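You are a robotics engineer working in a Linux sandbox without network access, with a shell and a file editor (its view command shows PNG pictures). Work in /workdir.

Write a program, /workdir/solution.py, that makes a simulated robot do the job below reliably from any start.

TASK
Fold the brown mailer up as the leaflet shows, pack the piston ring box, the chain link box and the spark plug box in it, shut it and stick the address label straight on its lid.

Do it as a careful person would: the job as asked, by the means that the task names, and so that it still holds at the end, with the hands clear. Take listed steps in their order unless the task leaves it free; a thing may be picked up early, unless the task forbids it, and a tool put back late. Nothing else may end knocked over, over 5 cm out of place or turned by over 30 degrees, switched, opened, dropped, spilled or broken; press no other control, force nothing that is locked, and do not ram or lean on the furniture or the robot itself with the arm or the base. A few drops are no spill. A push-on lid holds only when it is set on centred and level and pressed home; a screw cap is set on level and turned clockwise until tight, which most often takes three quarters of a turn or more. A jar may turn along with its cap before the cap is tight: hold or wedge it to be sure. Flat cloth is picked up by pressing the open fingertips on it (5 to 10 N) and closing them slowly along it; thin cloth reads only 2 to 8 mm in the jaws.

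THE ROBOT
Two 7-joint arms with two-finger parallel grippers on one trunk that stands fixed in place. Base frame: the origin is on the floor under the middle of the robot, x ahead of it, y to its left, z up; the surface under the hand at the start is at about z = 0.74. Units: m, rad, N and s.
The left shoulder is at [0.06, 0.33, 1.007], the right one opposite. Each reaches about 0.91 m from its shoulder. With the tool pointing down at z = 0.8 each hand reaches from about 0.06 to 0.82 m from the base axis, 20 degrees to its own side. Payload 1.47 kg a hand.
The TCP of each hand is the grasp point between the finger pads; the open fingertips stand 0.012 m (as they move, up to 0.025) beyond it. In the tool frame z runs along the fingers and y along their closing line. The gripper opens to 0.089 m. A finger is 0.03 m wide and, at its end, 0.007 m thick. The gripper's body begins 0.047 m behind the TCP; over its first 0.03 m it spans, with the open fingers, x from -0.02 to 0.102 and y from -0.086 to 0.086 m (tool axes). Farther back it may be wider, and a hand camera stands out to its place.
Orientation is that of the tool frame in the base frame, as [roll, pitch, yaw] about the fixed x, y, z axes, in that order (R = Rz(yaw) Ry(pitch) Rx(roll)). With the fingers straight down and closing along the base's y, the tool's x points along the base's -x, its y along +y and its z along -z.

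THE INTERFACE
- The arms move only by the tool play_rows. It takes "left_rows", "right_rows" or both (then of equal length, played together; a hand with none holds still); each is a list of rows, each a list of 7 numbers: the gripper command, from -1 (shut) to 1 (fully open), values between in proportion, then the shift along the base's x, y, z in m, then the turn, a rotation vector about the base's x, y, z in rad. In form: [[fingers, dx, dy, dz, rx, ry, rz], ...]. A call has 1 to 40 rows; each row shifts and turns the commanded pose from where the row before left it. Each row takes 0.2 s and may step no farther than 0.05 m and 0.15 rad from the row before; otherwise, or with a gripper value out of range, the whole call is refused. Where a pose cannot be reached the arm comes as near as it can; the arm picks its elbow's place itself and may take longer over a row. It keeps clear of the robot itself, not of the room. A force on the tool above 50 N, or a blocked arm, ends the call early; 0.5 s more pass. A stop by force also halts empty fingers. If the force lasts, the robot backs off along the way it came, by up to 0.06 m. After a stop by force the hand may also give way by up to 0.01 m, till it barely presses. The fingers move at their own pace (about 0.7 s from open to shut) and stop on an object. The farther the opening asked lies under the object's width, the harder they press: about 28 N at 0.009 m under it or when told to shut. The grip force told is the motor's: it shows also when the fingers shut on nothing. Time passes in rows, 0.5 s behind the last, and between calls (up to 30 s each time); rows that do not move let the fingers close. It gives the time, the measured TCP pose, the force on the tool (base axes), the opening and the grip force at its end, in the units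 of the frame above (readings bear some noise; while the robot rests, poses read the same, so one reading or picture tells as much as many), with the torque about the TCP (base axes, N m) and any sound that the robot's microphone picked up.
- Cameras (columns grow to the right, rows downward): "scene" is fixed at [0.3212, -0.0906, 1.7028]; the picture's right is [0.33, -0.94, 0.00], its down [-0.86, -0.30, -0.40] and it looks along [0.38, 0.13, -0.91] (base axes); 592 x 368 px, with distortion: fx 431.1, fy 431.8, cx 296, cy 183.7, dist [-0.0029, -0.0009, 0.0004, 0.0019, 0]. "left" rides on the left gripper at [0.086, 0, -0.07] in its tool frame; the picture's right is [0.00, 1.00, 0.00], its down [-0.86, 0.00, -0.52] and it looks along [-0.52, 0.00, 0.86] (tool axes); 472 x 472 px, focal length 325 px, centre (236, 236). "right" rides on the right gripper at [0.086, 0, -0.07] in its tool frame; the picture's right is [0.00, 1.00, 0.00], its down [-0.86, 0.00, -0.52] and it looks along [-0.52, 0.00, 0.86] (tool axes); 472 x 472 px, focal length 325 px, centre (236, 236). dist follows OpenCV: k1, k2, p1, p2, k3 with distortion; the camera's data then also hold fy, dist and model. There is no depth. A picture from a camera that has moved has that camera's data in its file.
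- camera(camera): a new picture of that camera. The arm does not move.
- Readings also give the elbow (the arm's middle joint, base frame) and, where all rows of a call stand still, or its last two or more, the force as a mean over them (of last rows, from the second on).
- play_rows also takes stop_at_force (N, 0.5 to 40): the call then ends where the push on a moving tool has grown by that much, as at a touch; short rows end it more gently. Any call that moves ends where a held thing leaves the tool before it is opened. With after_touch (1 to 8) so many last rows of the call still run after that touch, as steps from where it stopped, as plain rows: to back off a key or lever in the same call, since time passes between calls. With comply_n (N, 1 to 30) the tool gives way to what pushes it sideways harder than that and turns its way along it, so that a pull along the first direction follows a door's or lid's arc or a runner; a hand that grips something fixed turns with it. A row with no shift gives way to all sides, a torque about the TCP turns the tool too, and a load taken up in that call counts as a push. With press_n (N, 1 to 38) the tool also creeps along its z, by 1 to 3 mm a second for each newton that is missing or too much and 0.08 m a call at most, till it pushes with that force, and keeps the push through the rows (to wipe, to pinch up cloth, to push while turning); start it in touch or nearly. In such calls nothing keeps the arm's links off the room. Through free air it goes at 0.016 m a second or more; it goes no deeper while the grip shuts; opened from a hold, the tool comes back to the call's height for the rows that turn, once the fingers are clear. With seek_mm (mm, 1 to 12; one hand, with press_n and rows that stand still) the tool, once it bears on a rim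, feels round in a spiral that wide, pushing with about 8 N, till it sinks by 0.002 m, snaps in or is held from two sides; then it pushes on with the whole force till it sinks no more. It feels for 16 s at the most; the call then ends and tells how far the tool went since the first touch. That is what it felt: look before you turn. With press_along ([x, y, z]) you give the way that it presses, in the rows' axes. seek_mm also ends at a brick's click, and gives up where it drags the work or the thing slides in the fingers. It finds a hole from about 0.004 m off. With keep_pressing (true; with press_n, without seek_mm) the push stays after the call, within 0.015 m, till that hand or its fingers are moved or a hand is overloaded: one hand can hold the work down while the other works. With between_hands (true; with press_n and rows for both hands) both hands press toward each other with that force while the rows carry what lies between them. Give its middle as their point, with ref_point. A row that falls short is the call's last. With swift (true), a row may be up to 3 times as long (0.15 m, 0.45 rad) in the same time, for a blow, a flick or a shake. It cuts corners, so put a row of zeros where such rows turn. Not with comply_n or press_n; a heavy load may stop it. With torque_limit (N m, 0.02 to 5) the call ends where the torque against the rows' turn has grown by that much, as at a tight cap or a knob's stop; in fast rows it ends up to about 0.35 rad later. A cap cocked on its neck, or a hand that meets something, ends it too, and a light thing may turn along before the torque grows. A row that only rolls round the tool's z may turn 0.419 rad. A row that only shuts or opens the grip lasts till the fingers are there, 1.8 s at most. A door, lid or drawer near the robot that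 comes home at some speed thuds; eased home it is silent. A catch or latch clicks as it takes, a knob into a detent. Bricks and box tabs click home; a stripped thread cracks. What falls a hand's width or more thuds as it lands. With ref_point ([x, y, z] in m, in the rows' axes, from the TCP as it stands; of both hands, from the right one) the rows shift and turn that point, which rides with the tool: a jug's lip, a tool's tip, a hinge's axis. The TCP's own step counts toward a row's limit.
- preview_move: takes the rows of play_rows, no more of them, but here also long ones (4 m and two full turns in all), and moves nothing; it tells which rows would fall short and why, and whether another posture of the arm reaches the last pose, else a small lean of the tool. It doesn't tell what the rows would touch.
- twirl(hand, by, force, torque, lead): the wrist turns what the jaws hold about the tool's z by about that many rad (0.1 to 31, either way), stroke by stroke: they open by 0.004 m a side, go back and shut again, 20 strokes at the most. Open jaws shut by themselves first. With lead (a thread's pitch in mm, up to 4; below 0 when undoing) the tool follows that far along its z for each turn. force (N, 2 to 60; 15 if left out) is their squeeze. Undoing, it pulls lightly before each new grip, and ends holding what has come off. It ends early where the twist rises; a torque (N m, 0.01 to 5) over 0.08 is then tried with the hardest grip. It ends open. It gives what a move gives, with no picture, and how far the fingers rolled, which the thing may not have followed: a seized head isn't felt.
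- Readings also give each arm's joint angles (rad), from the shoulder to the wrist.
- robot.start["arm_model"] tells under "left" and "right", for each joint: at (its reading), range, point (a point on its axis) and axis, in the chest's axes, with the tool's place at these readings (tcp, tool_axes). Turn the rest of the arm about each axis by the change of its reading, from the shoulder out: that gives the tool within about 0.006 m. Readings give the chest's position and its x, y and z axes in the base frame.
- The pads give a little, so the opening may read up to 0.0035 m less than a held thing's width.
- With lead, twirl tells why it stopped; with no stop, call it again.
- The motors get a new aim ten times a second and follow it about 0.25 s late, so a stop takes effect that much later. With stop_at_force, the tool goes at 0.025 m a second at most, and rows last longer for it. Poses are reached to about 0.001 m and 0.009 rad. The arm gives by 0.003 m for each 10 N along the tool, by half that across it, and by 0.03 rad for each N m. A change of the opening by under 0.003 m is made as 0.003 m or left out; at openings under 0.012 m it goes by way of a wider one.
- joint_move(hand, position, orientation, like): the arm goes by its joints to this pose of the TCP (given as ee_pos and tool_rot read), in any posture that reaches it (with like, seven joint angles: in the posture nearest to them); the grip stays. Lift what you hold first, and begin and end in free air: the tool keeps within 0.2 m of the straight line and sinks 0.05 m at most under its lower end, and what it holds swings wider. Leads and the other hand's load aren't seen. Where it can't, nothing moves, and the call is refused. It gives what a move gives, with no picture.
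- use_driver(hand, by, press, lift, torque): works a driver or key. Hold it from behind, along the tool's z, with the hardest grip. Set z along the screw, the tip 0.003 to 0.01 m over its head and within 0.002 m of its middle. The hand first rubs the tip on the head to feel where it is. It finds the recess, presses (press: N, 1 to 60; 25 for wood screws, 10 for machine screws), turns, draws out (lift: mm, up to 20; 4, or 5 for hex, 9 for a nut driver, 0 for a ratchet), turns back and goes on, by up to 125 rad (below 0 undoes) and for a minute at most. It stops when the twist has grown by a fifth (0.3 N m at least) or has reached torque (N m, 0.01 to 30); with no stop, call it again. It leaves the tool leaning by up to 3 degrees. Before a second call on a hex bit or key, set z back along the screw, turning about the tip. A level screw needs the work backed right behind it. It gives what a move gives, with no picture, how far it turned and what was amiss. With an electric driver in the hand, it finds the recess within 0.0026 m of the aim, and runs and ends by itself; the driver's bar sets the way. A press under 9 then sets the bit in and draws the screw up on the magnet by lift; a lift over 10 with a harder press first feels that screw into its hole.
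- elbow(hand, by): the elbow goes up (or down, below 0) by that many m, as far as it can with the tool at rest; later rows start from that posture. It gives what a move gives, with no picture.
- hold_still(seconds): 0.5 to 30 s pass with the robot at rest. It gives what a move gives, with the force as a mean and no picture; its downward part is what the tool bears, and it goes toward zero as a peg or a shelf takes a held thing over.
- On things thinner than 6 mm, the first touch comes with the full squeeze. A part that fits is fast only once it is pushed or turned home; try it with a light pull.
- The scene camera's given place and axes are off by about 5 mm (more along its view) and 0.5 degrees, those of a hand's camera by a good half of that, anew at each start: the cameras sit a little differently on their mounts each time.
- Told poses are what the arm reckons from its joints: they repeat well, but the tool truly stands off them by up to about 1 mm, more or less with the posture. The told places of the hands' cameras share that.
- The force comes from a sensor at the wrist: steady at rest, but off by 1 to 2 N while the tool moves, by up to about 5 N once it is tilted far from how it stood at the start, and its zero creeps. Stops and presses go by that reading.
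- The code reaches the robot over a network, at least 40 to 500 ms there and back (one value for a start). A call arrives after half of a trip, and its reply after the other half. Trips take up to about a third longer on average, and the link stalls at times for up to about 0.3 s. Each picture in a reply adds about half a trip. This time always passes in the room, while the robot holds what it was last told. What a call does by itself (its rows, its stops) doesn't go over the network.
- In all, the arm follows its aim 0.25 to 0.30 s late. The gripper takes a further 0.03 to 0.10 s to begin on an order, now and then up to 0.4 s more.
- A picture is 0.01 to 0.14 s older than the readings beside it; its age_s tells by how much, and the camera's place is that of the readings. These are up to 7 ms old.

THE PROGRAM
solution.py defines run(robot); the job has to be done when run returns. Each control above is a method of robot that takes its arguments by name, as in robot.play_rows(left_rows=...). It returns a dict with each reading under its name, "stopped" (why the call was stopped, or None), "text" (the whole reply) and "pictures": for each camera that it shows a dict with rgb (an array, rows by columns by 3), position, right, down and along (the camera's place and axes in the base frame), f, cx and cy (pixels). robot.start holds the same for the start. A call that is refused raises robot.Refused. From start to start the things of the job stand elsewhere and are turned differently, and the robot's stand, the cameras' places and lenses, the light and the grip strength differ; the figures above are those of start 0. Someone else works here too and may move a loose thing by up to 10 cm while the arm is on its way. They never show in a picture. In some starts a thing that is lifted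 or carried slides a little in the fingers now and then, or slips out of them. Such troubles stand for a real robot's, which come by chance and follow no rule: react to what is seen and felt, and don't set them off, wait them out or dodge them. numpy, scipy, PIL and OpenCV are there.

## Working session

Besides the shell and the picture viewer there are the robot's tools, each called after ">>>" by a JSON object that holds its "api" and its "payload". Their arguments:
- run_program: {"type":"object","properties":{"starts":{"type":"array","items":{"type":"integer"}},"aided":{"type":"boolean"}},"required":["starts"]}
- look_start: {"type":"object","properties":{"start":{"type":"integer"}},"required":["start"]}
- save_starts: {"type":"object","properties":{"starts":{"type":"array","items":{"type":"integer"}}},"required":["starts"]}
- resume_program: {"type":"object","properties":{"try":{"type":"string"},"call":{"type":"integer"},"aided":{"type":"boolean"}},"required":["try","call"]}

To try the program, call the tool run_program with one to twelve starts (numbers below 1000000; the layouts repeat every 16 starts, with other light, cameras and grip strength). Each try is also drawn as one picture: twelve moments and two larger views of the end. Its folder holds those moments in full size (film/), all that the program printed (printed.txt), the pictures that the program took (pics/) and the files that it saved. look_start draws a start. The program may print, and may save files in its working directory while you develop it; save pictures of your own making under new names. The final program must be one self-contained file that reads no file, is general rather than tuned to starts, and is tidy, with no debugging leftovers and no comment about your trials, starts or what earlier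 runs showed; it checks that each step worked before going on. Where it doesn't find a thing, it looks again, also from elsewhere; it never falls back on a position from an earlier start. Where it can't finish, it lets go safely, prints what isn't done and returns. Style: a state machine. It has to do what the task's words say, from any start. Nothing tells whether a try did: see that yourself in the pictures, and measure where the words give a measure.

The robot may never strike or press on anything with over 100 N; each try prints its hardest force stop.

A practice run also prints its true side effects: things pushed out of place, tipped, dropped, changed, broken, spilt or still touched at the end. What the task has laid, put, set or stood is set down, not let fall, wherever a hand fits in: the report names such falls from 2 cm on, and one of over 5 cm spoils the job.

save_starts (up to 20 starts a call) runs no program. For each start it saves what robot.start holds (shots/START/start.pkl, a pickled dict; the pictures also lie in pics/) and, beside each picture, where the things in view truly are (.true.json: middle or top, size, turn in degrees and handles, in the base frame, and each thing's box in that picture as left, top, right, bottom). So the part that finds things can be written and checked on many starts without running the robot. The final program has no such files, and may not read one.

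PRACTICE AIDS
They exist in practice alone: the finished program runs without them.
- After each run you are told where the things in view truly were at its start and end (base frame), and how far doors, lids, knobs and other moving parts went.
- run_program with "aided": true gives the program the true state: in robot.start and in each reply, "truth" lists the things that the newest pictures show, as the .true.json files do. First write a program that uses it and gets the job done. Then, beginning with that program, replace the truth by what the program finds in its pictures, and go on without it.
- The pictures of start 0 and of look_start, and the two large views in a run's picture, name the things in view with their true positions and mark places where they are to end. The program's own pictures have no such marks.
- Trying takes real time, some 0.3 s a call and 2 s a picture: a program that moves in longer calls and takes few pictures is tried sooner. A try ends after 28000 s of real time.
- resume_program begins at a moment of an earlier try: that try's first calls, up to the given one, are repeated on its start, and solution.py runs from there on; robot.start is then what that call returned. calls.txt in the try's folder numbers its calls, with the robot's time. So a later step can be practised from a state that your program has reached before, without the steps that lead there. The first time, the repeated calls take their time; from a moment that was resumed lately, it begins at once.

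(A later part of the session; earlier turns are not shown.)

```bash
cd /workdir && cat steps.py
```

```text
def S(a): return np.sin(np.radians(a))
def C(a): return np.cos(np.radians(a))
def front(b):
    b.play({'left':[[-60,30,150,-25,10,180]],'right':[[120,-140,150,0,0,270]]},v=45,w=0.14,grip={'left':0,'right':0})
    b.hold('left',20,36,-25,10,180,32,(0,5))
    b.pry('right',(40,-115),(0,1),270,61,13,[0,10,22,40,60])
    at=lambda y,z:[40,y-15,z,0,0,270]
    b.go('right',at(-122,1),v=12); b.go('right',at(-106,1),at(-101,12),at(-91,24),at(-58,30),at(-25,38),at(-19,30),at(-17,24),v=7)
    b.wait(8); b.show('fw'); b.go('right',at(-30,38),at(-75,40),at(-75,90),[120,-75,100,0,0,270],v=20)
def back1(b):
    b.unhold('left',90)
    b.play({'left':[[-110,10,110,0,0,150],[-110,0,110,0,-8,-90]],'right':[[170,30,130,0,0,270],[170,150,130,0,0,70]]},v=45,w=0.14); b.box()
    b.go('left',[-10,-25,100,0,-8,-90])
    b.posture('right',[110,235,100,0,0,70])
def back1b(b):
    b.hold('left',0,-26,0,-8,-90,22); b.show('hold')
    b.pry('right',(93,209.5),(-0.345,-0.939),70,157,5.7,[0,5,12,20,30,40,50,60,70],m=(0,-1),tilt=14,release=False)
    b.go('right',[105,160,140,14,0,70],[105,215,125,10,0,70],[105,285,130,10,0,70],v=15); b.show('rel')
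def back2(b):
    face=lambda r,a,ly:[30,54+r*C(a)+1.5*S(a)+4.8*C(ly),1.5+r*S(a)-1.5*C(a)-4.8*S(ly),0,ly,0]
    edge=lambda a,h,lx:[35,54+223*C(a)+15+1.5*S(a),1.5+223*S(a)-h,lx,0,90]
    b.go('right',[35,296,130,15,0,80],[35,295,5,15,0,90],v=20); b.show('eng')
    b.go('right',edge(12,43,15),edge(16,40,15),edge(20,37,15),edge(25,34,15),edge(32,31,12),edge(40,35,10),v=8); b.show(40)
    b.go('right',edge(55,50,5),edge(70,60,0),edge(88,62,0),[30,50,130,0,15,70],[30,52,85,0,30,30],face(52,97,35),v=14); b.show('p')
    b.track('right',*[face(52,a,35) for a in(107,117,127,137,145,150,150)],tag='tr')
    b.wait(8); b.go('right',face(52,135,35),face(52,110,35),face(50,90,40),face(50,70,45),v=6); b.show('rel'); b.go('right',[150,130,90,20,40,0],v=15); b.show('away'); b.pic('scene')
def mir(q,s): q=np.array(q,float); return q if s>0 else np.array([-q[0],q[1],q[2],-q[3],q[4],180-q[5]])
def ears(b,s):
    h,o=('right','left') if s>0 else ('left','right'); M=lambda *L:[mir(q,s) for q in L]
    b.go(h,*M([190,96,60,45,0,180],[134,96,24,48,0,180]),v=20)
    b.go(h,*M([128,60,22,45,0,180],[130,38,19,35,0,200],[124,22,16,27,0,225],[102,20,13,22,0,250]),v=8); b.show('e90')
    b.go(h,*M([84,20,12,20,-4,262],[66,20,12,15,-8,262],[61,23,12,15,-8,262]),v=6); b.wait(8); b.show('be')
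    b.go(h,*M([68,14,12,15,-8,262],[84,6,12,18,-4,262],[110,0,14,18,0,262],[135,-10,18,15,0,262]),v=10); b.show('rel')
    b.go(h,*M([170,-30,25,12,0,262],[170,-98,25,12,0,262],[126,-98,13,12,0,262]),v=20)
    b.go(h,*M([126,-60,13,12,0,262],[124,-35,13,14,0,262],[118,-22,13,16,0,262],[100,-20,13,18,0,262]),v=8); b.show('e90')
    b.go(h,*M([84,-20,12,16,4,262],[66,-20,12,14,8,262],[61,-23,12,12,8,262]),v=6); b.wait(8); b.show('fe')
    b.go(h,*M([68,-16,12,12,6,262],[84,-14,12,14,2,262],[110,-14,14,15,0,262],[135,-10,20,15,0,262]),v=10); b.show('rel')
def side(b,s):
    h,o=('right','left') if s>0 else ('left','right'); M=lambda *L:[mir(q,s) for q in L]; az=180 if s>0 else 0
    at=lambda x,z,l=0:[x+15,0,z,l,0,180]
    b.go(h,*M([245,0,60,0,0,180]),v=40,w=0.14)
    b.pry(h,(s*220,0),(-s,0),az,63,7,[0,15,35,55,75])
    b.go(h,*M(at(226,1)),v=15); b.show('eng')
    b.go(h,*M(at(211,1),at(206,12),at(196,24),at(175,35),at(150,40,5),at(125,40,10),at(108,36,12),at(100,24,10),at(100,14,6)),v=8); b.show('in')
    b.wait(6); b.go(h,*M(at(108,36,12),at(150,42,10),at(195,42,0)),v=15); b.show('rel')
    b.pry(h,(s*160,0),(-s,0),az,68,7,[0,15,30,45],release=False)
    b.go(h,*M(at(125,45,5),at(105,42,10),at(90,40,15)),v=8); b.show('out'); b.wait(4)
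    b.go(h,*M(at(125,45,10),at(170,45,0),at(170,110,0)),v=15); b.show('rel')
def J(x,z,gap,lean,y=0): return [x+gap/2*C(lean)-short(gap)*S(lean),y,z-gap/2*S(lean)-short(gap)*C(lean),lean,0,270]
def roll(b,s):
    h='right' if s>0 else 'left'; M=lambda *L:[mir(q,s) for q in L]
    b.go(h,*M([185,0,120,10,0,262]),v=30,w=0.14)
    W=[(135,112,62,25),(110,92,62,25),(76,78,60,25),(58,70,48,25),(56,58,42,18),(59,44,36,10),(62,30,32,2),(63,20,30,0)]
    b.go(h,*M(J(*W[0])),gaps=[62]); b.go(h,*M(*[J(*w) for w in W[1:]]),gaps=[w[2] for w in W[1:]],v=7); b.show('rolled')
    b.go(h,*M([86,0,20,0,0,270]),gaps=[13],v=2); b.show('13')
    b.go(h,*M([87.5,0,20,0,0,270]),g=0,still=5); b.show('shut')
    b.go(h,*M([87.5,0,20,0,0,270]),g=13,still=1)
    b.go(h,*M([88,7,24,0,-15,270],[88,12,23,0,-28,270],[93,12,22,0,-28,270]),v=6,w=0.1,still=1); b.show('bias')
    for z in(15,11,8,5,2):
        b.go(h,*M([93,12,z,0,-28,270]),v=3,still=2); b.show(z)
        if b.F(h)[2]>24: break
def item(b,name):
    t=b.truth[name]; p=b.M.T@(np.array(t['centre'])-b.c)*1000; return p[:2],t['yaw']-b.yaw
def pack(b,name,w,hgt,to,turn,period):
    for i in range(3):
        p,yaw=item(b,name); az=-90+(yaw+turn+90)%period
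        b.go('left',[*p,70,0,0,az],g=min(89,w+24),v=45,w=0.14); b.pic('left')
        if np.linalg.norm(item(b,name)[0]-p)<1.5: break
    z=hgt-8-short(w)
    b.go('left',[*p,30,0,0,az],v=30); b.go('left',[*p,z,0,0,az],v=12,still=1)
    b.go('left',[*p,z,0,0,az],g=w-6,still=3); b.show('grip')
    b.go('left',[*p,95,0,0,az],v=25); b.go('left',[min(p[0],-230),-10,95,0,0,-90],[to[0],-10,95,0,0,-90],[*to,70,0,0,-90],v=35,w=0.14); b.go('left',[*to,25,0,0,-90],v=20); b.go('left',[*to,z+3,0,0,-90],v=6,still=1); b.show('down')
    b.go('left',[*to,z+3,0,0,-90],g=w+5,still=3); b.go('left',[*to,36,0,0,-90],v=12)
    b.go('left',[*to,70,0,0,-90],[to[0],-10,95,0,0,-90],v=25); b.pic('left'); print(name,item(b,name)); b.go('left',[-230,-10,95,0,0,-90],v=45)
def pinch(b,s):
    h='right' if s>0 else 'left'; M=lambda *L:[mir(q,s) for q in L]
    b.go(h,*M([70,-54,110,40,0,0]),g=24,w=0.14); b.go(h,*M([30,-54,46,40,0,0]),v=15,still=1); b.go(h,*M([30,-54,46,40,0,0]),g=0,still=4)
def unpinch(b,s):
    h='right' if s>0 else 'left'; M=lambda *L:[mir(q,s) for q in L]
    b.go(h,*M([30,-54,46,40,0,0]),g=14,still=3); b.go(h,*M([30,-56,80,40,0,0],[30,-85,90,40,0,0],[130,-85,130,30,0,0]),v=15)
def holdlid(b,s,back):
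    h='right' if s>0 else 'left'; M=lambda *L:[mir(q,s) for q in L]; y=110 if back else 58; x=28 if s>0 else 15
    b.go(h,*M([130,20,250,0,0,0],[x,y,240,0,0,0]),g=89,w=0.14); b.go(h,*M([x,y,172 if back else 180,0,0,0]),v=20)
    if back: b.go(h,*M([x,75,176,0,0,0],[x,54,184,0,0,0]),gaps=[70,30],v=10)
    b.go(h,*M([x,54,188,0,0,0]),g=0,still=5); b.show('lid')
def freelid(b,s):
    h='right' if s>0 else 'left'; M=lambda *L:[mir(q,s) for q in L]; x=28 if s>0 else 15
    b.go(h,*M([x,60,188,0,0,0]),g=60,still=4); b.go(h,*M([x,60,250,0,0,0],[190,40,230,15,0,0]),v=25)
def wing(b,s):
    h='right' if s>0 else 'left'; M=lambda *L:[mir(q,s) for q in L]; W=lambda th,ly,off=0:wingpush(0,th,ly,off=off)
    b.go(h,*M([190,20,150,35,-5,0],[180,85,130,35,-5,0],W(0,-5,22)),g=0,w=0.14)
    for a in((0,-5),(30,-8),(60,-18),(90,-28),(120,-30),(140,-30),(150,-30)):
        b.go(h,*M(W(*a)),v=7); a[0]==150 and b.show(a[0])
    b.wait(8); b.go(h,*M(W(120,-30),W(90,-30),W(70,-30,10),[190,0,140,35,-15,0]),v=10); b.show('wing')
def tuck1(b):
    G=lambda L,phi,a=19,t=0:tuckgrip(L,phi,28,a,t)
    b.go('right',*[G(*a) for a in((-12,12),(-25,35),(-35,60),(-39,85),(-40,104))],v=10,w=0.12,still=1); b.show('max')
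    b.go('right',G(-37,85),G(-30,60),w=0.12); b.go('right',G(-28,56),g=40,still=3); b.go('right',G(-28,56,70),v=20); b.pic('scene'); b.show('rel')
def onflap(L,phi,a,lean,x=15):
    p=onlid(L,x,104.4,0)+lidaxes(L+phi)@[0,a,-1.5]; k=np.clip((L+phi-90+lean)/12,-1,1); R=axes([0,0,0,0,lean,0])
    e=R[:,1]*np.sign(R[1,1]); n=-lidaxes(L+phi)[:,2]
    return np.r_[p+lidaxes(L+phi)[:,1]*4.8*(-1)-e*4.8*0+n*(4.8*abs(e@n)),0,lean,0]
def tuckin(b):
    P=onflap
    b.go('right',P(-22,54,42,0)+[0,10,40,0,0,0],g=0,w=0.12); b.go('right',P(-24,52,42,0)+[0,3,3,0,0,0],v=10); b.go('right',P(-12,62,42,0),P(-5,82,42,0),v=6,still=1); b.show('on')
    unpinch(b,-1); b.go('left',[-190,-60,170,0,0,180],[-190,90,170,0,0,90],w=0.14,g=89); b.pic('scene'); b.show('free')
    b.go('right',P(10,84,42,-10),P(22,84,42,-18),P(35,84,42,-28),v=8,still=1); b.show('35')
    b.go('left',[0,95,120,0,0,90],[0,80,25,0,0,90],[0,71,25,0,0,90],v=20); b.pic('scene'); b.show('fence')
    for L,phi in((40,98),(45,109),(55,109),(62,109),(68,109)):
        b.track('right',P(L,phi,40,-40),v=5,tag=L)
    b.go('right',b.meas('right')+[0,-25,12,0,0,0],v=5); b.show('off')
    b.go('right',[5,-60,140,0,-10,0],[5,-25,140,0,0,0],w=0.12); b.go('left',[0,90,100,0,0,90],[-190,90,170,0,0,90]); b.pic('scene'); b.show('in')
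    for z in(95,80,70,66,62):
        b.go('right',[5,-33,z,0,0,0],v=5,still=1); b.show(z)
        if b.F('right')[2]>12: break
    b.wait(8); b.by('right',0,0,30,v=4); b.show('up'); b.by('right',0,0,70); b.wait(20); b.pic('scene'); b.show('end')
def flappt(L,phi,a,x=15): return onlid(L,x,104.4,0)+lidaxes(L+phi)@[0,a,-1.5]
def tipat(p,side,gap,lean):
    e=np.array([0,C(lean),-S(lean)]); u=np.array([0,S(lean),C(lean)])
    return np.r_[p-side*e*gap/2-u*short(gap),0,lean,0]
def near(L,phi,a,gap,lean=0):
    k=np.clip((90-L-phi-lean)/10+0.5,0,1)
    return tipat(flappt(L,phi,a)+[0,4.8*k,0],-1,gap,lean)
def claw(L,phi,a,r):
    p=flappt(L,phi,a); d=onlid(L,15,r,-1.5)-p; gap=np.linalg.norm(d)
    return tipat(p,-1,gap,-np.degrees(np.arctan2(d[2],d[1]))),gap
def tuckin2(b,a=39,r=68,top=110):
    g=46; P=lambda L,phi,lean:near(L,phi,a,g,lean)
    b.go('right',P(-22,54,0)+[0,10,40,0,0,0],g=g,w=0.12); b.go('right',P(-24,52,0)+[0,3,3,0,0,0],v=10); b.go('right',P(-12,62,0),P(-5,82,0),v=6,still=1); b.show('on')
    unpinch(b,-1); b.go('left',[-190,-60,170,0,0,180],[-190,90,170,0,0,90],w=0.14,g=89); b.pic('scene'); b.show('free')
    b.go('right',P(10,84,-12),P(22,84,-24),P(35,84,-35),v=8,still=1); b.show('35')
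    b.go('left',[0,95,120,0,0,90],[0,80,25,0,0,90],[0,71,25,0,0,90],v=20); b.pic('scene'); b.show('fence')
    for L,phi,lean in((40,98,-35),(45,top,-35),(55,top,-35),(61,top,-33),(66,top,-30)):
        b.track('right',P(L,phi,lean),v=5,tag=L)
    far=lambda L,g,lean:tipat(onlid(L,15,r,-1.5),1,g,lean)
    b.go('right',far(70,g,-24),v=4,still=1); b.show('turn')
    b.go('right',far(74,60,-20),gaps=[60],v=4,still=1); b.pic('scene'); b.show('open')
    b.go('left',[0,95,40,0,0,90],[-190,95,120,0,0,90]); b.show('left')
    b.go('right',far(77,70,-5),far(80,89,0),gaps=[70,89],v=4,still=1); b.show('80')
    for L in(88,93,96,99):
        b.go('right',far(L,89,0),v=4,still=1); b.show(L)
        if b.F('right')[2]>15: break
    b.wait(15); b.show('held'); b.by('right',0,0,30,v=3); b.show('up'); b.by('right',0,0,40); b.by('right',150,0,30); b.wait(20); b.pic('scene'); b.show('end')
def labelframe(b):
    t=b.truth['address label']; b.reframe([*t['centre'][:2],0.74],t['yaw'])
def lab(b,tag):
    t=b.truth['address label']; print(tag,np.round(b.M.T@(np.array(t['centre'])-b.c)*1000),t['yaw'],t['tilt'],t['foot_top_z'],'R',np.round(b.meas('right')[:3]),np.round(b.F('right'),1),b.r['right_finger_gap'])
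def take(b,lean=-66,x=33):
    b.pic('scene'); labelframe(b)
    b.go('right',[x,-60,190,0,-10,0],g=22,w=0.14); b.go('right',[x,-60,140,0,lean,0],[x,-48,74,0,lean,0],w=0.14); b.go('right',[x,-17,74,0,lean,0],v=8,still=1)
    q0=np.array([x,-11+5.5*S(lean),75.5+5.5*C(lean),0,lean,0]); A=axes(q0)
    b.go('right',q0,gaps=[8],v=2); b.go('right',q0,g=0,still=4)
    def at(dx,dz,roll): R=ry(-roll)@A; return aim(q0[:3]+[dx,0,dz],-R[:,2],R[:,0],0)
    b.go('right',at(0,2.5,3),at(-1,10,12),at(-4,25,30),v=2,w=0.05); lab(b,'peel'); b.go('right',at(-8,50,30),at(-8,80,20),v=6); b.go('right',at(-8,90,0),v=10); b.pic('right'); lab(b,'up')
def stick(b,lean=-55):
    b.pic('scene'); b.box(); top=64.5; x=20+33
    at=lambda a,dz=0:[x,35-51.5*C(a),top+51.5*S(a)+dz,0,lean,0]
    b.go('right',at(90+lean,50),w=0.14); b.go('left',[-40,-10,190,-20,0,180],g=0,w=0.14); b.pic('left','right'); lab(b,'over')
    b.go('right',at(90+lean,3),v=10); b.go('right',at(90+lean),at(25),at(15),at(7),v=4,still=1); b.pic('left','right'); lab(b,'down')
    b.go('left',[0,15,100,-30,0,180],[0,15,top+6,-30,0,180],v=15); b.go('left',[0,15,top-2,-30,0,180],v=3,still=3); b.show('press'); lab(b,'press')
    b.go('right',at(7,3),g=10,still=3); b.go('right',np.array(at(7,3))+[0,-30,0,0,0,0],v=4); b.pic('left','right'); lab(b,'free'); b.go('right',[150,-70,150,0,-30,0])
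    b.go('left',[0,15,100,-30,0,180],[-10,0,170,0,0,180]); b.pic('left','scene'); lab(b,'left')
```

```bash
cd /workdir; grep -n "def wingpush\|def tuckgrip\|def onlid\|def lidaxes\|def short\|def aim" -A6 lib.py | head -70
```

```text
15:def short(gap):
16-    """how far the fingertips stand behind the shut tip at this opening (mm)"""
17-    q=np.arccos((max(gap,1.6)/2-9.0)/55.0)
18-    return 55.0*np.sin(np.arccos(-8.2/55))-55.0*np.sin(q)
19-def grip_of(gap): return -1. if gap<=0 else min(1.,gap/44.45-1)
20-def hull(gap):
21-    g=gap/2; B=[((-15,15),(-g-13,g+13),(0,36)),((-15,15),(-g-21,g+21),(36,50)),((-15,15),(-g-33,g+33),(50,67)),((-20,20),(-50-.8*g,50+.8*g),(74,105)),((-40,40),(-50,50),(102,175)),((-55,-30),(-25,25),(110,165)),((62,108),(-23,23),(76,125)),((30,70),(-15,15),(105,135)),((-45,45),(-45,45),(175,300))]
--
174:def aim(tip,u,c,ref):
175-    """pose with the wrist toward u and the camera toward c"""
176-    u=unit(u); n=np.hypot(u[0],u[1]); lean=np.degrees(np.arctan2(n,u[2]))*u[:2]/max(n,1e-9)
177-    x=rotv(np.radians([-lean[1],lean[0],0])).T@np.array(c,float); az=np.degrees(np.arctan2(x[1],x[0]))
178-    return np.r_[tip,lean,ref+(az-ref+180)%360-180]
179:def lidaxes(L): return np.array([[1,0,0],[0,-S(L),C(L)],[0,-C(L),-S(L)]]).T
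180:def onlid(L,x,r,n): return np.array([0,54,64.7])+lidaxes(L)@[x,r,n]
181:def tuckgrip(L,phi,x,a,tilt):
182-    A=lidaxes(L+phi); T=onlid(L,x,104.4,0)
183-    return aim(T+A@[a*np.tan(np.radians(tilt))*0,a,0],A@[S(tilt),C(tilt),0],A@[C(tilt),-S(tilt),0],0)
184:def wingpush(L,th,ly,w=38,off=0,r=56):
185-    A=lidaxes(L); nrm=A@[S(th),0,-C(th)]; p=onlid(L,79.5+w*C(th),r,w*S(th))+nrm*(1.5+off)
186-    R=axes([0,0,0,35,ly,0]); k=lambda v:np.clip(v@nrm/0.2,-1,1)
187-    return np.r_[p+15*R[:,0]*k(R[:,0])+4.8*R[:,1]*k(R[:,1]),35,ly,0]
```

>>> {"api": "run_program", "payload": {"starts": [13,3,2,0], "aided": true}}

```text
start 13: the program ran to its end; ended at 305 s after 138 calls; force stops 0; side effects: parcel is still touched; parcel front is still touched; picture: runs/084_start13/film.png
truly, at the start (base frame, m): brown mailer middle [0.459, -0.053, 0.741], turned -94.0 degrees; piston ring box middle [0.447, 0.264, 0.748], turned -10.0 degrees; brown mailer inside top [0.463, -0.053, 0.743], turned -94.0 degrees; chain link box middle [0.726, 0.177, 0.748], turned 61.0 degrees; spark plug box middle [0.581, 0.235, 0.75], turned -64.0 degrees; address label middle [0.638, -0.281, 0.815], turned -114.0 degrees; brown mailer right outer wall middle [0.45, -0.175, 0.741], turned to -0.0 degrees (shut 90.0, open 0.0); brown mailer right wall top middle [0.447, -0.21, 0.741], turned to 0.0 degrees (shut 90.0, open 0.0); brown mailer right front ear middle [0.367, -0.158, 0.741], turned to -0.0 degrees (shut 90.0, open 0.0); brown mailer right inner wall middle [0.445, -0.244, 0.741], turned to 0.0 degrees (shut 90.0, open 0.0); brown mailer right back ear middle [0.535, -0.17, 0.741], turned to 0.0 degrees (shut 90.0, open 0.0); brown mailer front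 wall middle [0.374, -0.047, 0.741], turned to 0.0 degrees (shut 90.0, open 0.0); brown mailer left inner wall middle [0.473, 0.138, 0.741], turned to 0.0 degrees (shut 90.0, open 0.0); new cylinder barrel middle [0.44, 0.428, 0.778], turned -90.0 degrees; brown mailer back wall middle [0.544, -0.059, 0.741], turned to -0.0 degrees (shut 90.0, open 0.0); brown mailer left wall top middle [0.47, 0.104, 0.741], turned to 0.0 degrees (shut 90.0, open 0.0)
truly, at the end (base frame, m): brown mailer middle [0.452, -0.005, 0.741], turned -90.0 degrees; piston ring box middle [0.449, 0.309, 0.748], turned -90.0 degrees; brown mailer inside top [0.456, -0.005, 0.743], turned -90.0 degrees; chain link box middle [0.726, 0.177, 0.748], turned 61.0 degrees; spark plug box middle [0.581, 0.24, 0.75], turned 0.0 degrees; address label middle [0.638, -0.281, 0.815], turned -114.0 degrees; brown mailer front wall middle [0.397, -0.005, 0.773], turned to 87.9 degrees (shut 90.0, open 0.0); brown mailer left front ear middle [0.389, 0.105, 0.771], turned to -17.6 degrees (shut 90.0, open 0.0); brown mailer left lid wing middle [0.621, 0.098, 0.749], turned to 0.6 degrees (shut 90.0, open 0.0); brown mailer back wall middle [0.538, -0.005, 0.744], turned to 4.0 degrees (shut 90.0, open 0.0); brown mailer right outer wall middle [0.452, -0.128, 0.742], turned to 0.1 degrees (shut 90.0, open 0.0); brown mailer left outer wall middle [0.451, 0.117, 0.742], turned to 0.1 degrees (shut 90.0, open 0.0); brown mailer lid middle [0.621, -0.004, 0.749], turned to -0.6 degrees (shut 90.0, open 0.0); brown mailer left back ear middle [0.536, 0.107, 0.744], turned to 0.3 degrees (shut 90.0, open 0.0); brown mailer right back ear middle [0.536, -0.116, 0.744], turned to 0.2 degrees (shut 90.0, open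 0.0); brown mailer right wall top middle [0.453, -0.162, 0.742], turned to -0.0 degrees (shut 90.0, open 0.0)
truly, parts that move: brown mailer right outer wall turns from 90 (shut) to 0 (open) degrees: -0 at the start, -0 to 0.1 on the way, 0.1 at the end; brown mailer right wall top turns from 90 (shut) to 0 (open) degrees: 0 at the start, 0 to 0 on the way, -0 at the end; brown mailer right front ear turns from 90 (shut) to 0 (open) degrees: -0 at the start, -36.1 to -0 on the way, -17.6 at the end; brown mailer right inner wall turns from 90 (shut) to 0 (open) degrees: 0 at the start, 0 to 0 on the way, -0 at the end; brown mailer right back ear turns from 90 (shut) to 0 (open) degrees: 0 at the start, 0 to 0.2 on the way, 0.2 at the end; brown mailer front wall turns from 90 (shut) to 0 (open) degrees: 0 at the start, 0 to 148.9 on the way, 87.9 at the end; brown mailer left inner wall turns from 90 (shut) to 0 (open) degrees: 0 at the start, 0 to 0.2 on the way, 0.1 at the end; brown mailer back wall turns from 90 (shut) to 0 (open) degrees: -0 at the start, -0 to 20 on the way, 4 at the end
front_wall@89 back_wall@118 TROUBLE the lid has slipped off the fingertip

start 3: the program ran to its end; ended at 436 s after 183 calls; force stops 0; side effects: none; picture: runs/084_start3/film.png
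truly, at the start (base frame, m): brown mailer middle [0.561, -0.011, 0.741], turned 15.0 degrees; piston ring box middle [0.674, 0.319, 0.748], turned 99.0 degrees; brown mailer inside top [0.56, -0.007, 0.743], turned 15.0 degrees; chain link box middle [0.487, 0.364, 0.748], turned 101.0 degrees; spark plug box middle [0.594, 0.394, 0.75], turned 179.0 degrees; address label middle [0.636, -0.201, 0.815], turned -124.0 degrees; brown mailer left front ear middle [0.474, -0.121, 0.741], turned to -0.0 degrees (shut 90.0, open 0.0); brown mailer left outer wall middle [0.442, -0.042, 0.741], turned to -0.0 degrees (shut 90.0, open 0.0); brown mailer left wall top middle [0.409, -0.051, 0.741], turned to -0.0 degrees (shut 90.0, open 0.0); brown mailer left inner wall middle [0.375, -0.059, 0.741], turned to 0.0 degrees (shut 90.0, open 0.0); brown mailer front wall middle [0.582, -0.094, 0.741], turned to 0.0 degrees (shut 90.0, open 0.0); brown mailer left back ear middle [0.432, 0.042, 0.741], turned to 0.0 degrees (shut 90.0, open 0.0); new cylinder barrel middle [0.44, 0.528, 0.778], turned -90.0 degrees; brown mailer back wall middle [0.539, 0.072, 0.741], turned to -0.0 degrees (shut 90.0, open 0.0); brown mailer tuck flap middle [0.498, 0.23, 0.741], turned to -0.0 degrees (shut 90.0, open 0.0); label feeder middle [0.676, -0.228, 0.777], turned -124.0 degrees
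truly, at the end (base frame, m): brown mailer middle [0.447, 0.024, 0.75], turned -87.0 degrees; piston ring box middle [0.674, 0.319, 0.748], turned 99.0 degrees; brown mailer inside top [0.451, 0.024, 0.751], turned -87.0 degrees; chain link box middle [0.487, 0.364, 0.748], turned 101.0 degrees; spark plug box middle [0.594, 0.394, 0.75], turned 179.0 degrees; address label middle [0.636, -0.201, 0.815], turned -124.0 degrees; brown mailer right front ear middle [0.394, -0.089, 0.789], turned to -14.8 degrees (shut 90.0, open 0.0); brown mailer left front ear middle [0.384, 0.132, 0.789], turned to -14.8 degrees (shut 90.0, open 0.0); brown mailer left inner wall middle [0.438, 0.216, 0.75], turned to -0.0 degrees (shut 90.0, open 0.0); brown mailer right inner wall middle [0.456, -0.167, 0.75], turned to 0.0 degrees (shut 90.0, open 0.0); brown mailer right wall top middle [0.454, -0.133, 0.75], turned to -0.1 degrees (shut 90.0, open 0.0); brown mailer left wall top middle [0.439, 0.181, 0.75], turned to 0.6 degrees (shut 90.0, open 0.0); brown mailer right outer wall middle [0.453, -0.098, 0.75], turned to 0.0 degrees (shut 90.0, open 0.0); brown mailer left outer wall middle [0.441, 0.147, 0.75], turned to 0.0 degrees (shut 90.0, open 0.0); brown mailer right back ear middle [0.535, -0.083, 0.742], turned to 0.2 degrees (shut 90.0, open 0.0); brown mailer left back ear middle [0.525, 0.139, 0.742], turned to 0.2 degrees (shut 90.0, open 0.0)
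truly, parts that move: brown mailer left front ear turns from 90 (shut) to 0 (open) degrees: -0 at the start, -31.6 to 0.1 on the way, -14.8 at the end; brown mailer left outer wall turns from 90 (shut) to 0 (open) degrees: -0 at the start, -0 to 0.1 on the way, 0 at the end; brown mailer left wall top turns from 90 (shut) to 0 (open) degrees: -0 at the start, -0 to 0.8 on the way, 0.6 at the end; brown mailer left inner wall turns from 90 (shut) to 0 (open) degrees: 0 at the start, 0 to 0 on the way, -0 at the end; brown mailer front wall turns from 90 (shut) to 0 (open) degrees: 0 at the start, -0.1 to 147.9 on the way, 84.6 at the end; brown mailer left back ear turns from 90 (shut) to 0 (open) degrees: 0 at the start, 0 to 0.2 on the way, 0.2 at the end; brown mailer back wall turns from 90 (shut) to 0 (open) degrees: -0 at the start, -0.1 to 33.6 on the way, 8.7 at the end; brown mailer tuck flap turns from 90 (shut) to 0 (open) degrees: -0 at the start, -0 to 0.2 on the way, 0.2 at the end
front_wall@113 back_wall@144 TROUBLE the back wall does not stand

start 2: the program ran to its end; ended at 212 s after 102 calls; force stops 1, the hardest at 50 N; side effects: parcel front is still touched; parcel left inner is still touched; picture: runs/084_start2/film.png
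truly, at the start (base frame, m): brown mailer middle [0.335, -0.14, 0.741], turned -88.0 degrees; piston ring box middle [0.631, -0.004, 0.748], turned 128.0 degrees; brown mailer inside top [0.339, -0.14, 0.743], turned -88.0 degrees; chain link box middle [0.602, 0.131, 0.748], turned 57.0 degrees; spark plug box middle [0.347, 0.248, 0.75], turned 26.0 degrees; address label middle [0.588, -0.335, 0.815], turned -90.0 degrees; brown mailer right back ear middle [0.422, -0.249, 0.741], turned to 0.0 degrees (shut 90.0, open 0.0); brown mailer back wall middle [0.42, -0.138, 0.741], turned to -0.0 degrees (shut 90.0, open 0.0); brown mailer right outer wall middle [0.338, -0.263, 0.741], turned to -0.0 degrees (shut 90.0, open 0.0); brown mailer right lid wing middle [0.507, -0.238, 0.741], turned to 0.0 degrees (shut 90.0, open 0.0); brown mailer lid middle [0.504, -0.135, 0.741], turned to -0.0 degrees (shut 90.0, open 0.0); brown mailer right wall top middle [0.339, -0.297, 0.741], turned to 0.0 degrees (shut 90.0, open 0.0); brown mailer left inner wall middle [0.329, 0.051, 0.741], turned to 0.0 degrees (shut 90.0, open 0.0); brown mailer right inner wall middle [0.34, -0.332, 0.741], turned to 0.0 degrees (shut 90.0, open 0.0); new cylinder barrel middle [0.34, 0.378, 0.778], turned -90.0 degrees; brown mailer left wall top middle [0.33, 0.017, 0.741], turned to 0.0 degrees (shut 90.0, open 0.0)
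truly, at the end (base frame, m): brown mailer middle [0.417, -0.007, 0.742], turned -90.0 degrees; piston ring box middle [0.602, 0.251, 0.748], turned 90.0 degrees; brown mailer inside top [0.421, -0.007, 0.743], turned -90.0 degrees; chain link box middle [0.51, 0.238, 0.748], turned -91.0 degrees; spark plug box middle [0.301, 0.229, 0.75], turned 180.0 degrees; address label middle [0.588, -0.335, 0.815], turned -90.0 degrees; brown mailer left inner wall middle [0.417, 0.184, 0.741], turned to 0.1 degrees (shut 90.0, open 0.0); brown mailer left wall top middle [0.417, 0.15, 0.742], turned to -0.1 degrees (shut 90.0, open 0.0); brown mailer front wall middle [0.332, -0.008, 0.741], turned to 0.0 degrees (shut 90.0, open 0.0); brown mailer right front ear middle [0.333, -0.119, 0.742], turned to 0.1 degrees (shut 90.0, open 0.0); brown mailer left outer wall middle [0.417, 0.115, 0.742], turned to 0.0 degrees (shut 90.0, open 0.0); brown mailer right outer wall middle [0.418, -0.13, 0.742], turned to 0.0 degrees (shut 90.0, open 0.0); brown mailer left front ear middle [0.333, 0.104, 0.742], turned to 0.1 degrees (shut 90.0, open 0.0); brown mailer left back ear middle [0.501, 0.104, 0.742], turned to 0.2 degrees (shut 90.0, open 0.0); brown mailer right wall top middle [0.418, -0.165, 0.742], turned to -0.0 degrees (shut 90.0, open 0.0); brown mailer right inner wall middle [0.418, -0.199, 0.742], turned to -0.0 degrees (shut 90.0, open 0.0)
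truly, parts that move: brown mailer right back ear turns from 90 (shut) to 0 (open) degrees: 0 at the start, 0 to 0.2 on the way, 0.2 at the end; brown mailer back wall turns from 90 (shut) to 0 (open) degrees: -0 at the start, -0 to -0 on the way, -0 at the end; brown mailer right outer wall turns from 90 (shut) to 0 (open) degrees: -0 at the start, -0 to -0 on the way, 0 at the end; brown mailer right lid wing turns from 90 (shut) to 0 (open) degrees: 0 at the start, 0 to 0.2 on the way, 0.2 at the end; brown mailer lid turns from 90 (shut) to 0 (open) degrees: -0 at the start, -0 to -0 on the way, 0 at the end; brown mailer right wall top turns from 90 (shut) to 0 (open) degrees: 0 at the start, 0 to 0 on the way, -0 at the end; brown mailer left inner wall turns from 90 (shut) to 0 (open) degrees: 0 at the start, 0 to 0.1 on the way, 0.1 at the end; brown mailer right inner wall turns from 90 (shut) to 0 (open) degrees: 0 at the start, 0 to 0 on the way, -0 at the end
clear_table@79 square_up@79 TROUBLE a move was cut short (stopped in row 6 (right hand): the force on the tool passed its limit at 50 N (the readings are from after the stop); the commanded pose is now the measured one)

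start 0: the program ran to its end; ended at 252 s after 114 calls; force stops 0; side effects: parcel is still touched; parcel front is still touched; picture: runs/084_start0/film.png
truly, at the start (base frame, m): brown mailer middle [0.573, 0.088, 0.741], turned -115.0 degrees; piston ring box middle [0.814, 0.246, 0.748], turned -128.0 degrees; brown mailer inside top [0.576, 0.086, 0.743], turned -115.0 degrees; chain link box middle [0.562, 0.331, 0.748], turned 168.0 degrees; spark plug box middle [0.79, 0.338, 0.75], turned 3.0 degrees; address label middle [0.71, -0.266, 0.815], turned -100.0 degrees; new cylinder barrel middle [0.54, 0.478, 0.778], turned -90.0 degrees; new cylinder head middle [0.667, 0.478, 0.766], turned -90.0 degrees; brown mailer left front ear middle [0.543, 0.224, 0.741], turned to -0.0 degrees (shut 90.0, open 0.0); new camshaft middle [0.53, 0.626, 0.768], turned -90.0 degrees; brown mailer right inner wall middle [0.492, -0.086, 0.741], turned to 0.0 degrees (shut 90.0, open 0.0); brown mailer left inner wall middle [0.653, 0.261, 0.741], turned to 0.0 degrees (shut 90.0, open 0.0); brown mailer right wall top middle [0.506, -0.055, 0.741], turned to 0.0 degrees (shut 90.0, open 0.0); brown mailer left wall top middle [0.639, 0.23, 0.741], turned to 0.0 degrees (shut 90.0, open 0.0); brown mailer right outer wall middle [0.521, -0.024, 0.741], turned to -0.0 degrees (shut 90.0, open 0.0); brown mailer left outer wall middle [0.624, 0.199, 0.741], turned to -0.0 degrees (shut 90.0, open 0.0)
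truly, at the end (base frame, m): brown mailer middle [0.497, 0.007, 0.742], turned -91.0 degrees; brown mailer inside top [0.501, 0.007, 0.743], turned -91.0 degrees; chain link box middle [0.562, 0.331, 0.748], turned 168.0 degrees; address label middle [0.71, -0.266, 0.815], turned -100.0 degrees; brown mailer front wall middle [0.442, 0.008, 0.773], turned to 87.3 degrees (shut 90.0, open 0.0); brown mailer left lid wing middle [0.669, 0.106, 0.742], turned to 0.8 degrees (shut 90.0, open 0.0); brown mailer left front ear middle [0.438, 0.119, 0.771], turned to -16.7 degrees (shut 90.0, open 0.0); brown mailer back wall middle [0.583, 0.005, 0.742], turned to 0.2 degrees (shut 90.0, open 0.0); brown mailer right outer wall middle [0.494, -0.115, 0.742], turned to 0.0 degrees (shut 90.0, open 0.0); brown mailer left outer wall middle [0.5, 0.13, 0.742], turned to 0.0 degrees (shut 90.0, open 0.0); brown mailer lid middle [0.667, 0.003, 0.742], turned to -0.3 degrees (shut 90.0, open 0.0); brown mailer tuck flap middle [0.747, 0.001, 0.742], turned to 0.5 degrees (shut 90.0, open 0.0); brown mailer left back ear middle [0.584, 0.116, 0.742], turned to 0.0 degrees (shut 90.0, open 0.0); brown mailer right back ear middle [0.579, -0.106, 0.742], turned to 0.1 degrees (shut 90.0, open 0.0); brown mailer right wall top middle [0.494, -0.15, 0.742], turned to -0.0 degrees (shut 90.0, open 0.0); brown mailer left wall top middle [0.501, 0.164, 0.742], turned to -0.1 degrees (shut 90.0, open 0.0)
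truly, parts that move: brown mailer left front ear turns from 90 (shut) to 0 (open) degrees: -0 at the start, -34.9 to -0 on the way, -16.7 at the end; brown mailer right inner wall turns from 90 (shut) to 0 (open) degrees: 0 at the start, 0 to 0 on the way, -0 at the end; brown mailer left inner wall turns from 90 (shut) to 0 (open) degrees: 0 at the start, 0 to 0.3 on the way, 0.1 at the end; brown mailer right wall top turns from 90 (shut) to 0 (open) degrees: 0 at the start, 0 to 0 on the way, -0 at the end; brown mailer left wall top turns from 90 (shut) to 0 (open) degrees: 0 at the start, -0.2 to 0 on the way, -0.1 at the end; brown mailer right outer wall turns from 90 (shut) to 0 (open) degrees: -0 at the start, -0 to -0 on the way, 0 at the end; brown mailer left outer wall turns from 90 (shut) to 0 (open) degrees: -0 at the start, -0 to 0.1 on the way, 0 at the end; brown mailer back wall turns from 90 (shut) to 0 (open) degrees: -0 at the start, -0 to 11.9 on the way, 0.2 at the end
front_wall@64 back_wall@94 TROUBLE the lid has slipped off the fingertip
```

```bash
cd /workdir && grep -n "STATE\|LOOK\|goal\|TROUBLE" runs/084_start13/trace.txt | cut -c1-220; sed -n '/STATE back_wall/,$p' runs/084_start13/trace.txt | cut -c1-190
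```

```text
1:STATE survey 0
23:goal [  0. 450.   0.] edge 350.0 {-1: np.float64(-0.09996892732476681), 1: np.float64(-0.19996892732478955)} {'piston ring box': array([-264.,  449.,  -10.]), 'chain link box': array([-177.,  725.,  -30.]), 'spark plu
24:STATE clear_table 33
36:goal [  0. 450.   0.] edge 350.0 {-1: np.float64(-0.09996892732476681), 1: np.float64(-0.19996892732478955)} {'piston ring box': array([-310.,  450.,  -90.]), 'chain link box': array([-177.,  725.,  -30.]), 'spark plu
37:STATE clear_table 45
49:goal [  0. 450.   0.] edge 350.0 {-1: np.float64(-0.09996892732476681), 1: np.float64(-0.19996892732478955)} {'piston ring box': array([-310.,  450.,  -90.]), 'chain link box': array([-177.,  725.,  -30.]), 'spark plu
50:STATE clear_table 57
51:STATE square_up 57
55:  LOOK () err 0.0 0.7 -0.2 cpu0.6
68:  LOOK () err -0.6 0.2 0.4 cpu0.7
80:  LOOK () err -0.7 0.6 0.5 cpu0.6
81:STATE front_wall 89
83:  LOOK (1,) err -0.6 0.2 0.6 cpu0.4
90:  LOOK (1,) err -0.7 0.2 0.6 cpu0.4
109:  LOOK () err -0.1 -0.0 -0.0 FR=89/88 Lfr=-18/-18 Rfr=-18/-18 cpu0.9
110:STATE back_wall 118
113:  LOOK (-1,) err -0.1 0.3 0.1 FR=89/88 Lfr=-18/-18 Rfr=-18/-18 cpu0.5
119:  LOOK (-1,) err -0.2 0.3 0.1 FR=88/88 Lfr=-18/-18 Rfr=-18/-18 cpu0.5
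130:TROUBLE the lid has slipped off the fingertip
STATE back_wall 118
119 t272 back_wall:1131/hold_down:905 L[-175 11 250|0 -0 0|g0] R[70 -10 178|-0 0 -0|g0] M 0 0 0 0 FR=88 Lfr=-18 Rfr=-18  
120 t273 back_wall:1131/hold_down:905 L[-176 11 250|0 -0 0|g0] R[-0 -21 130|0 0 0|g0] M 0 0 0 0 FR=88 Lfr=-18 Rfr=-18  
  LOOK (-1,) err -0.1 0.3 0.1 FR=89/88 Lfr=-18/-18 Rfr=-18/-18 cpu0.5
122 t276 hold_down:909/press:624 L[-176 11 250|0 -0 0|g0] R[0 -20 27|0 -0 0|g0] M 0 -0 -0 0 FR=88 Lfr=-18 Rfr=-18  
123 t277 hold_down:909/press:625 L[-176 11 250|0 -0 0|g0] R[-0 -20 13|0 -0 0|g0] M 0 -0 -0 0 FR=88 Lfr=-18 Rfr=-18  
124 t279 hold_down:909/press:627 L[-176 11 251|0 0 0|g0] R[1 -22 8|0 1 14|g0] M 0 -0 -0 0 FR=88 Lfr=-18 Rfr=-18  
125 t280 hold_down:909/press:633 L[-176 10 251|0 -0 0|g0] R[1 -22 7|4 -2 23|g0] M 0 -0 -0 0 FR=88 Lfr=-18 Rfr=-18  
126 t281 hold_down:909/press:633 L[-176 11 251|0 -0 0|g0] R[1 -22 7|-0 1 22|g0] M 0 -0 -0 0 FR=88 Lfr=-18 Rfr=-18  
  LOOK (-1,) err -0.2 0.3 0.1 FR=88/88 Lfr=-18/-18 Rfr=-18/-18 cpu0.5
128 t286 back_wall:1132 L[-103 232 62|-0 0 0|g0] R[1 -23 7|0 0 22|g0] M 0 -0 -0 0 FR=88 Lfr=-18 Rfr=-18  
129 t287 back_wall:1133/pry:666 L[-101 231 15|0 0 0|g0] R[1 -23 7|0 -0 23|g0] M 0 -0 -0 0 FR=88 Lfr=-18 Rfr=-18  
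130 t288 back_wall:1133/pry:667 L[-101 232 4|0 -0 0|g0] R[1 -23 7|-0 0 22|g0] M 0 -0 -0 0 FR=88 Lfr=-18 Rfr=-18  
131 t290 back_wall:1133/pry:669 L[-101 232 0|-0 -1 3|g0] R[1 -23 7|-0 0 22|g0] M 0 -0 -0 0 FR=88 Lfr=-18 Rfr=-18  
132 t292 back_wall:1133/pry:672 L[-98 224 0|-1 5 1|g0] R[1 -23 7|0 -0 22|g0] M 0 -0 -0 0 FR=88 Lfr=-18 Rfr=-18  
133 t294 back_wall:1133/pry:682 L[-99 223 13|-2 5 -0|g0] R[1 -23 7|0 -0 22|g0] M 0 -1 -0 0 BA=3 FR=88 LI=2 Lfr=-18 Rfr=-18  
134 t296 back_wall:1133/pry:682 L[-99 220 31|-2 5 -0|g0] R[1 -23 7|-0 -1 23|g0] M 0 -1 -0 0 BA=8 FR=88 LI=6 Lfr=-18 Lwi=3 Rfr=-18  
135 t299 back_wall:1133/pry:682 L[-99 214 52|-2 6 0|g0] R[1 -23 7|1 -2 23|g0] M 0 -1 -0 0 BA=12 FR=88 LI=10 Lfr=-18 Lwi=4 Rfr=-18  
136 t301 back_wall:1133/pry:682 L[-99 202 77|-2 5 0|g0] R[1 -23 7|-0 -1 23|g0] M 0 -1 -0 1 BA=20 FR=88 LI=13 Lfr=-18 Lwi=5 Rfr=-18  
137 t304 back_wall:1133/pry:682 L[-97 179 102|-0 -0 -0|g0] R[1 -23 7|-0 -1 22|g0] M 0 -1 -0 0 BA=4 FR=88 Lfr=-18 Rfr=-18  
TROUBLE the lid has slipped off the fingertip
```

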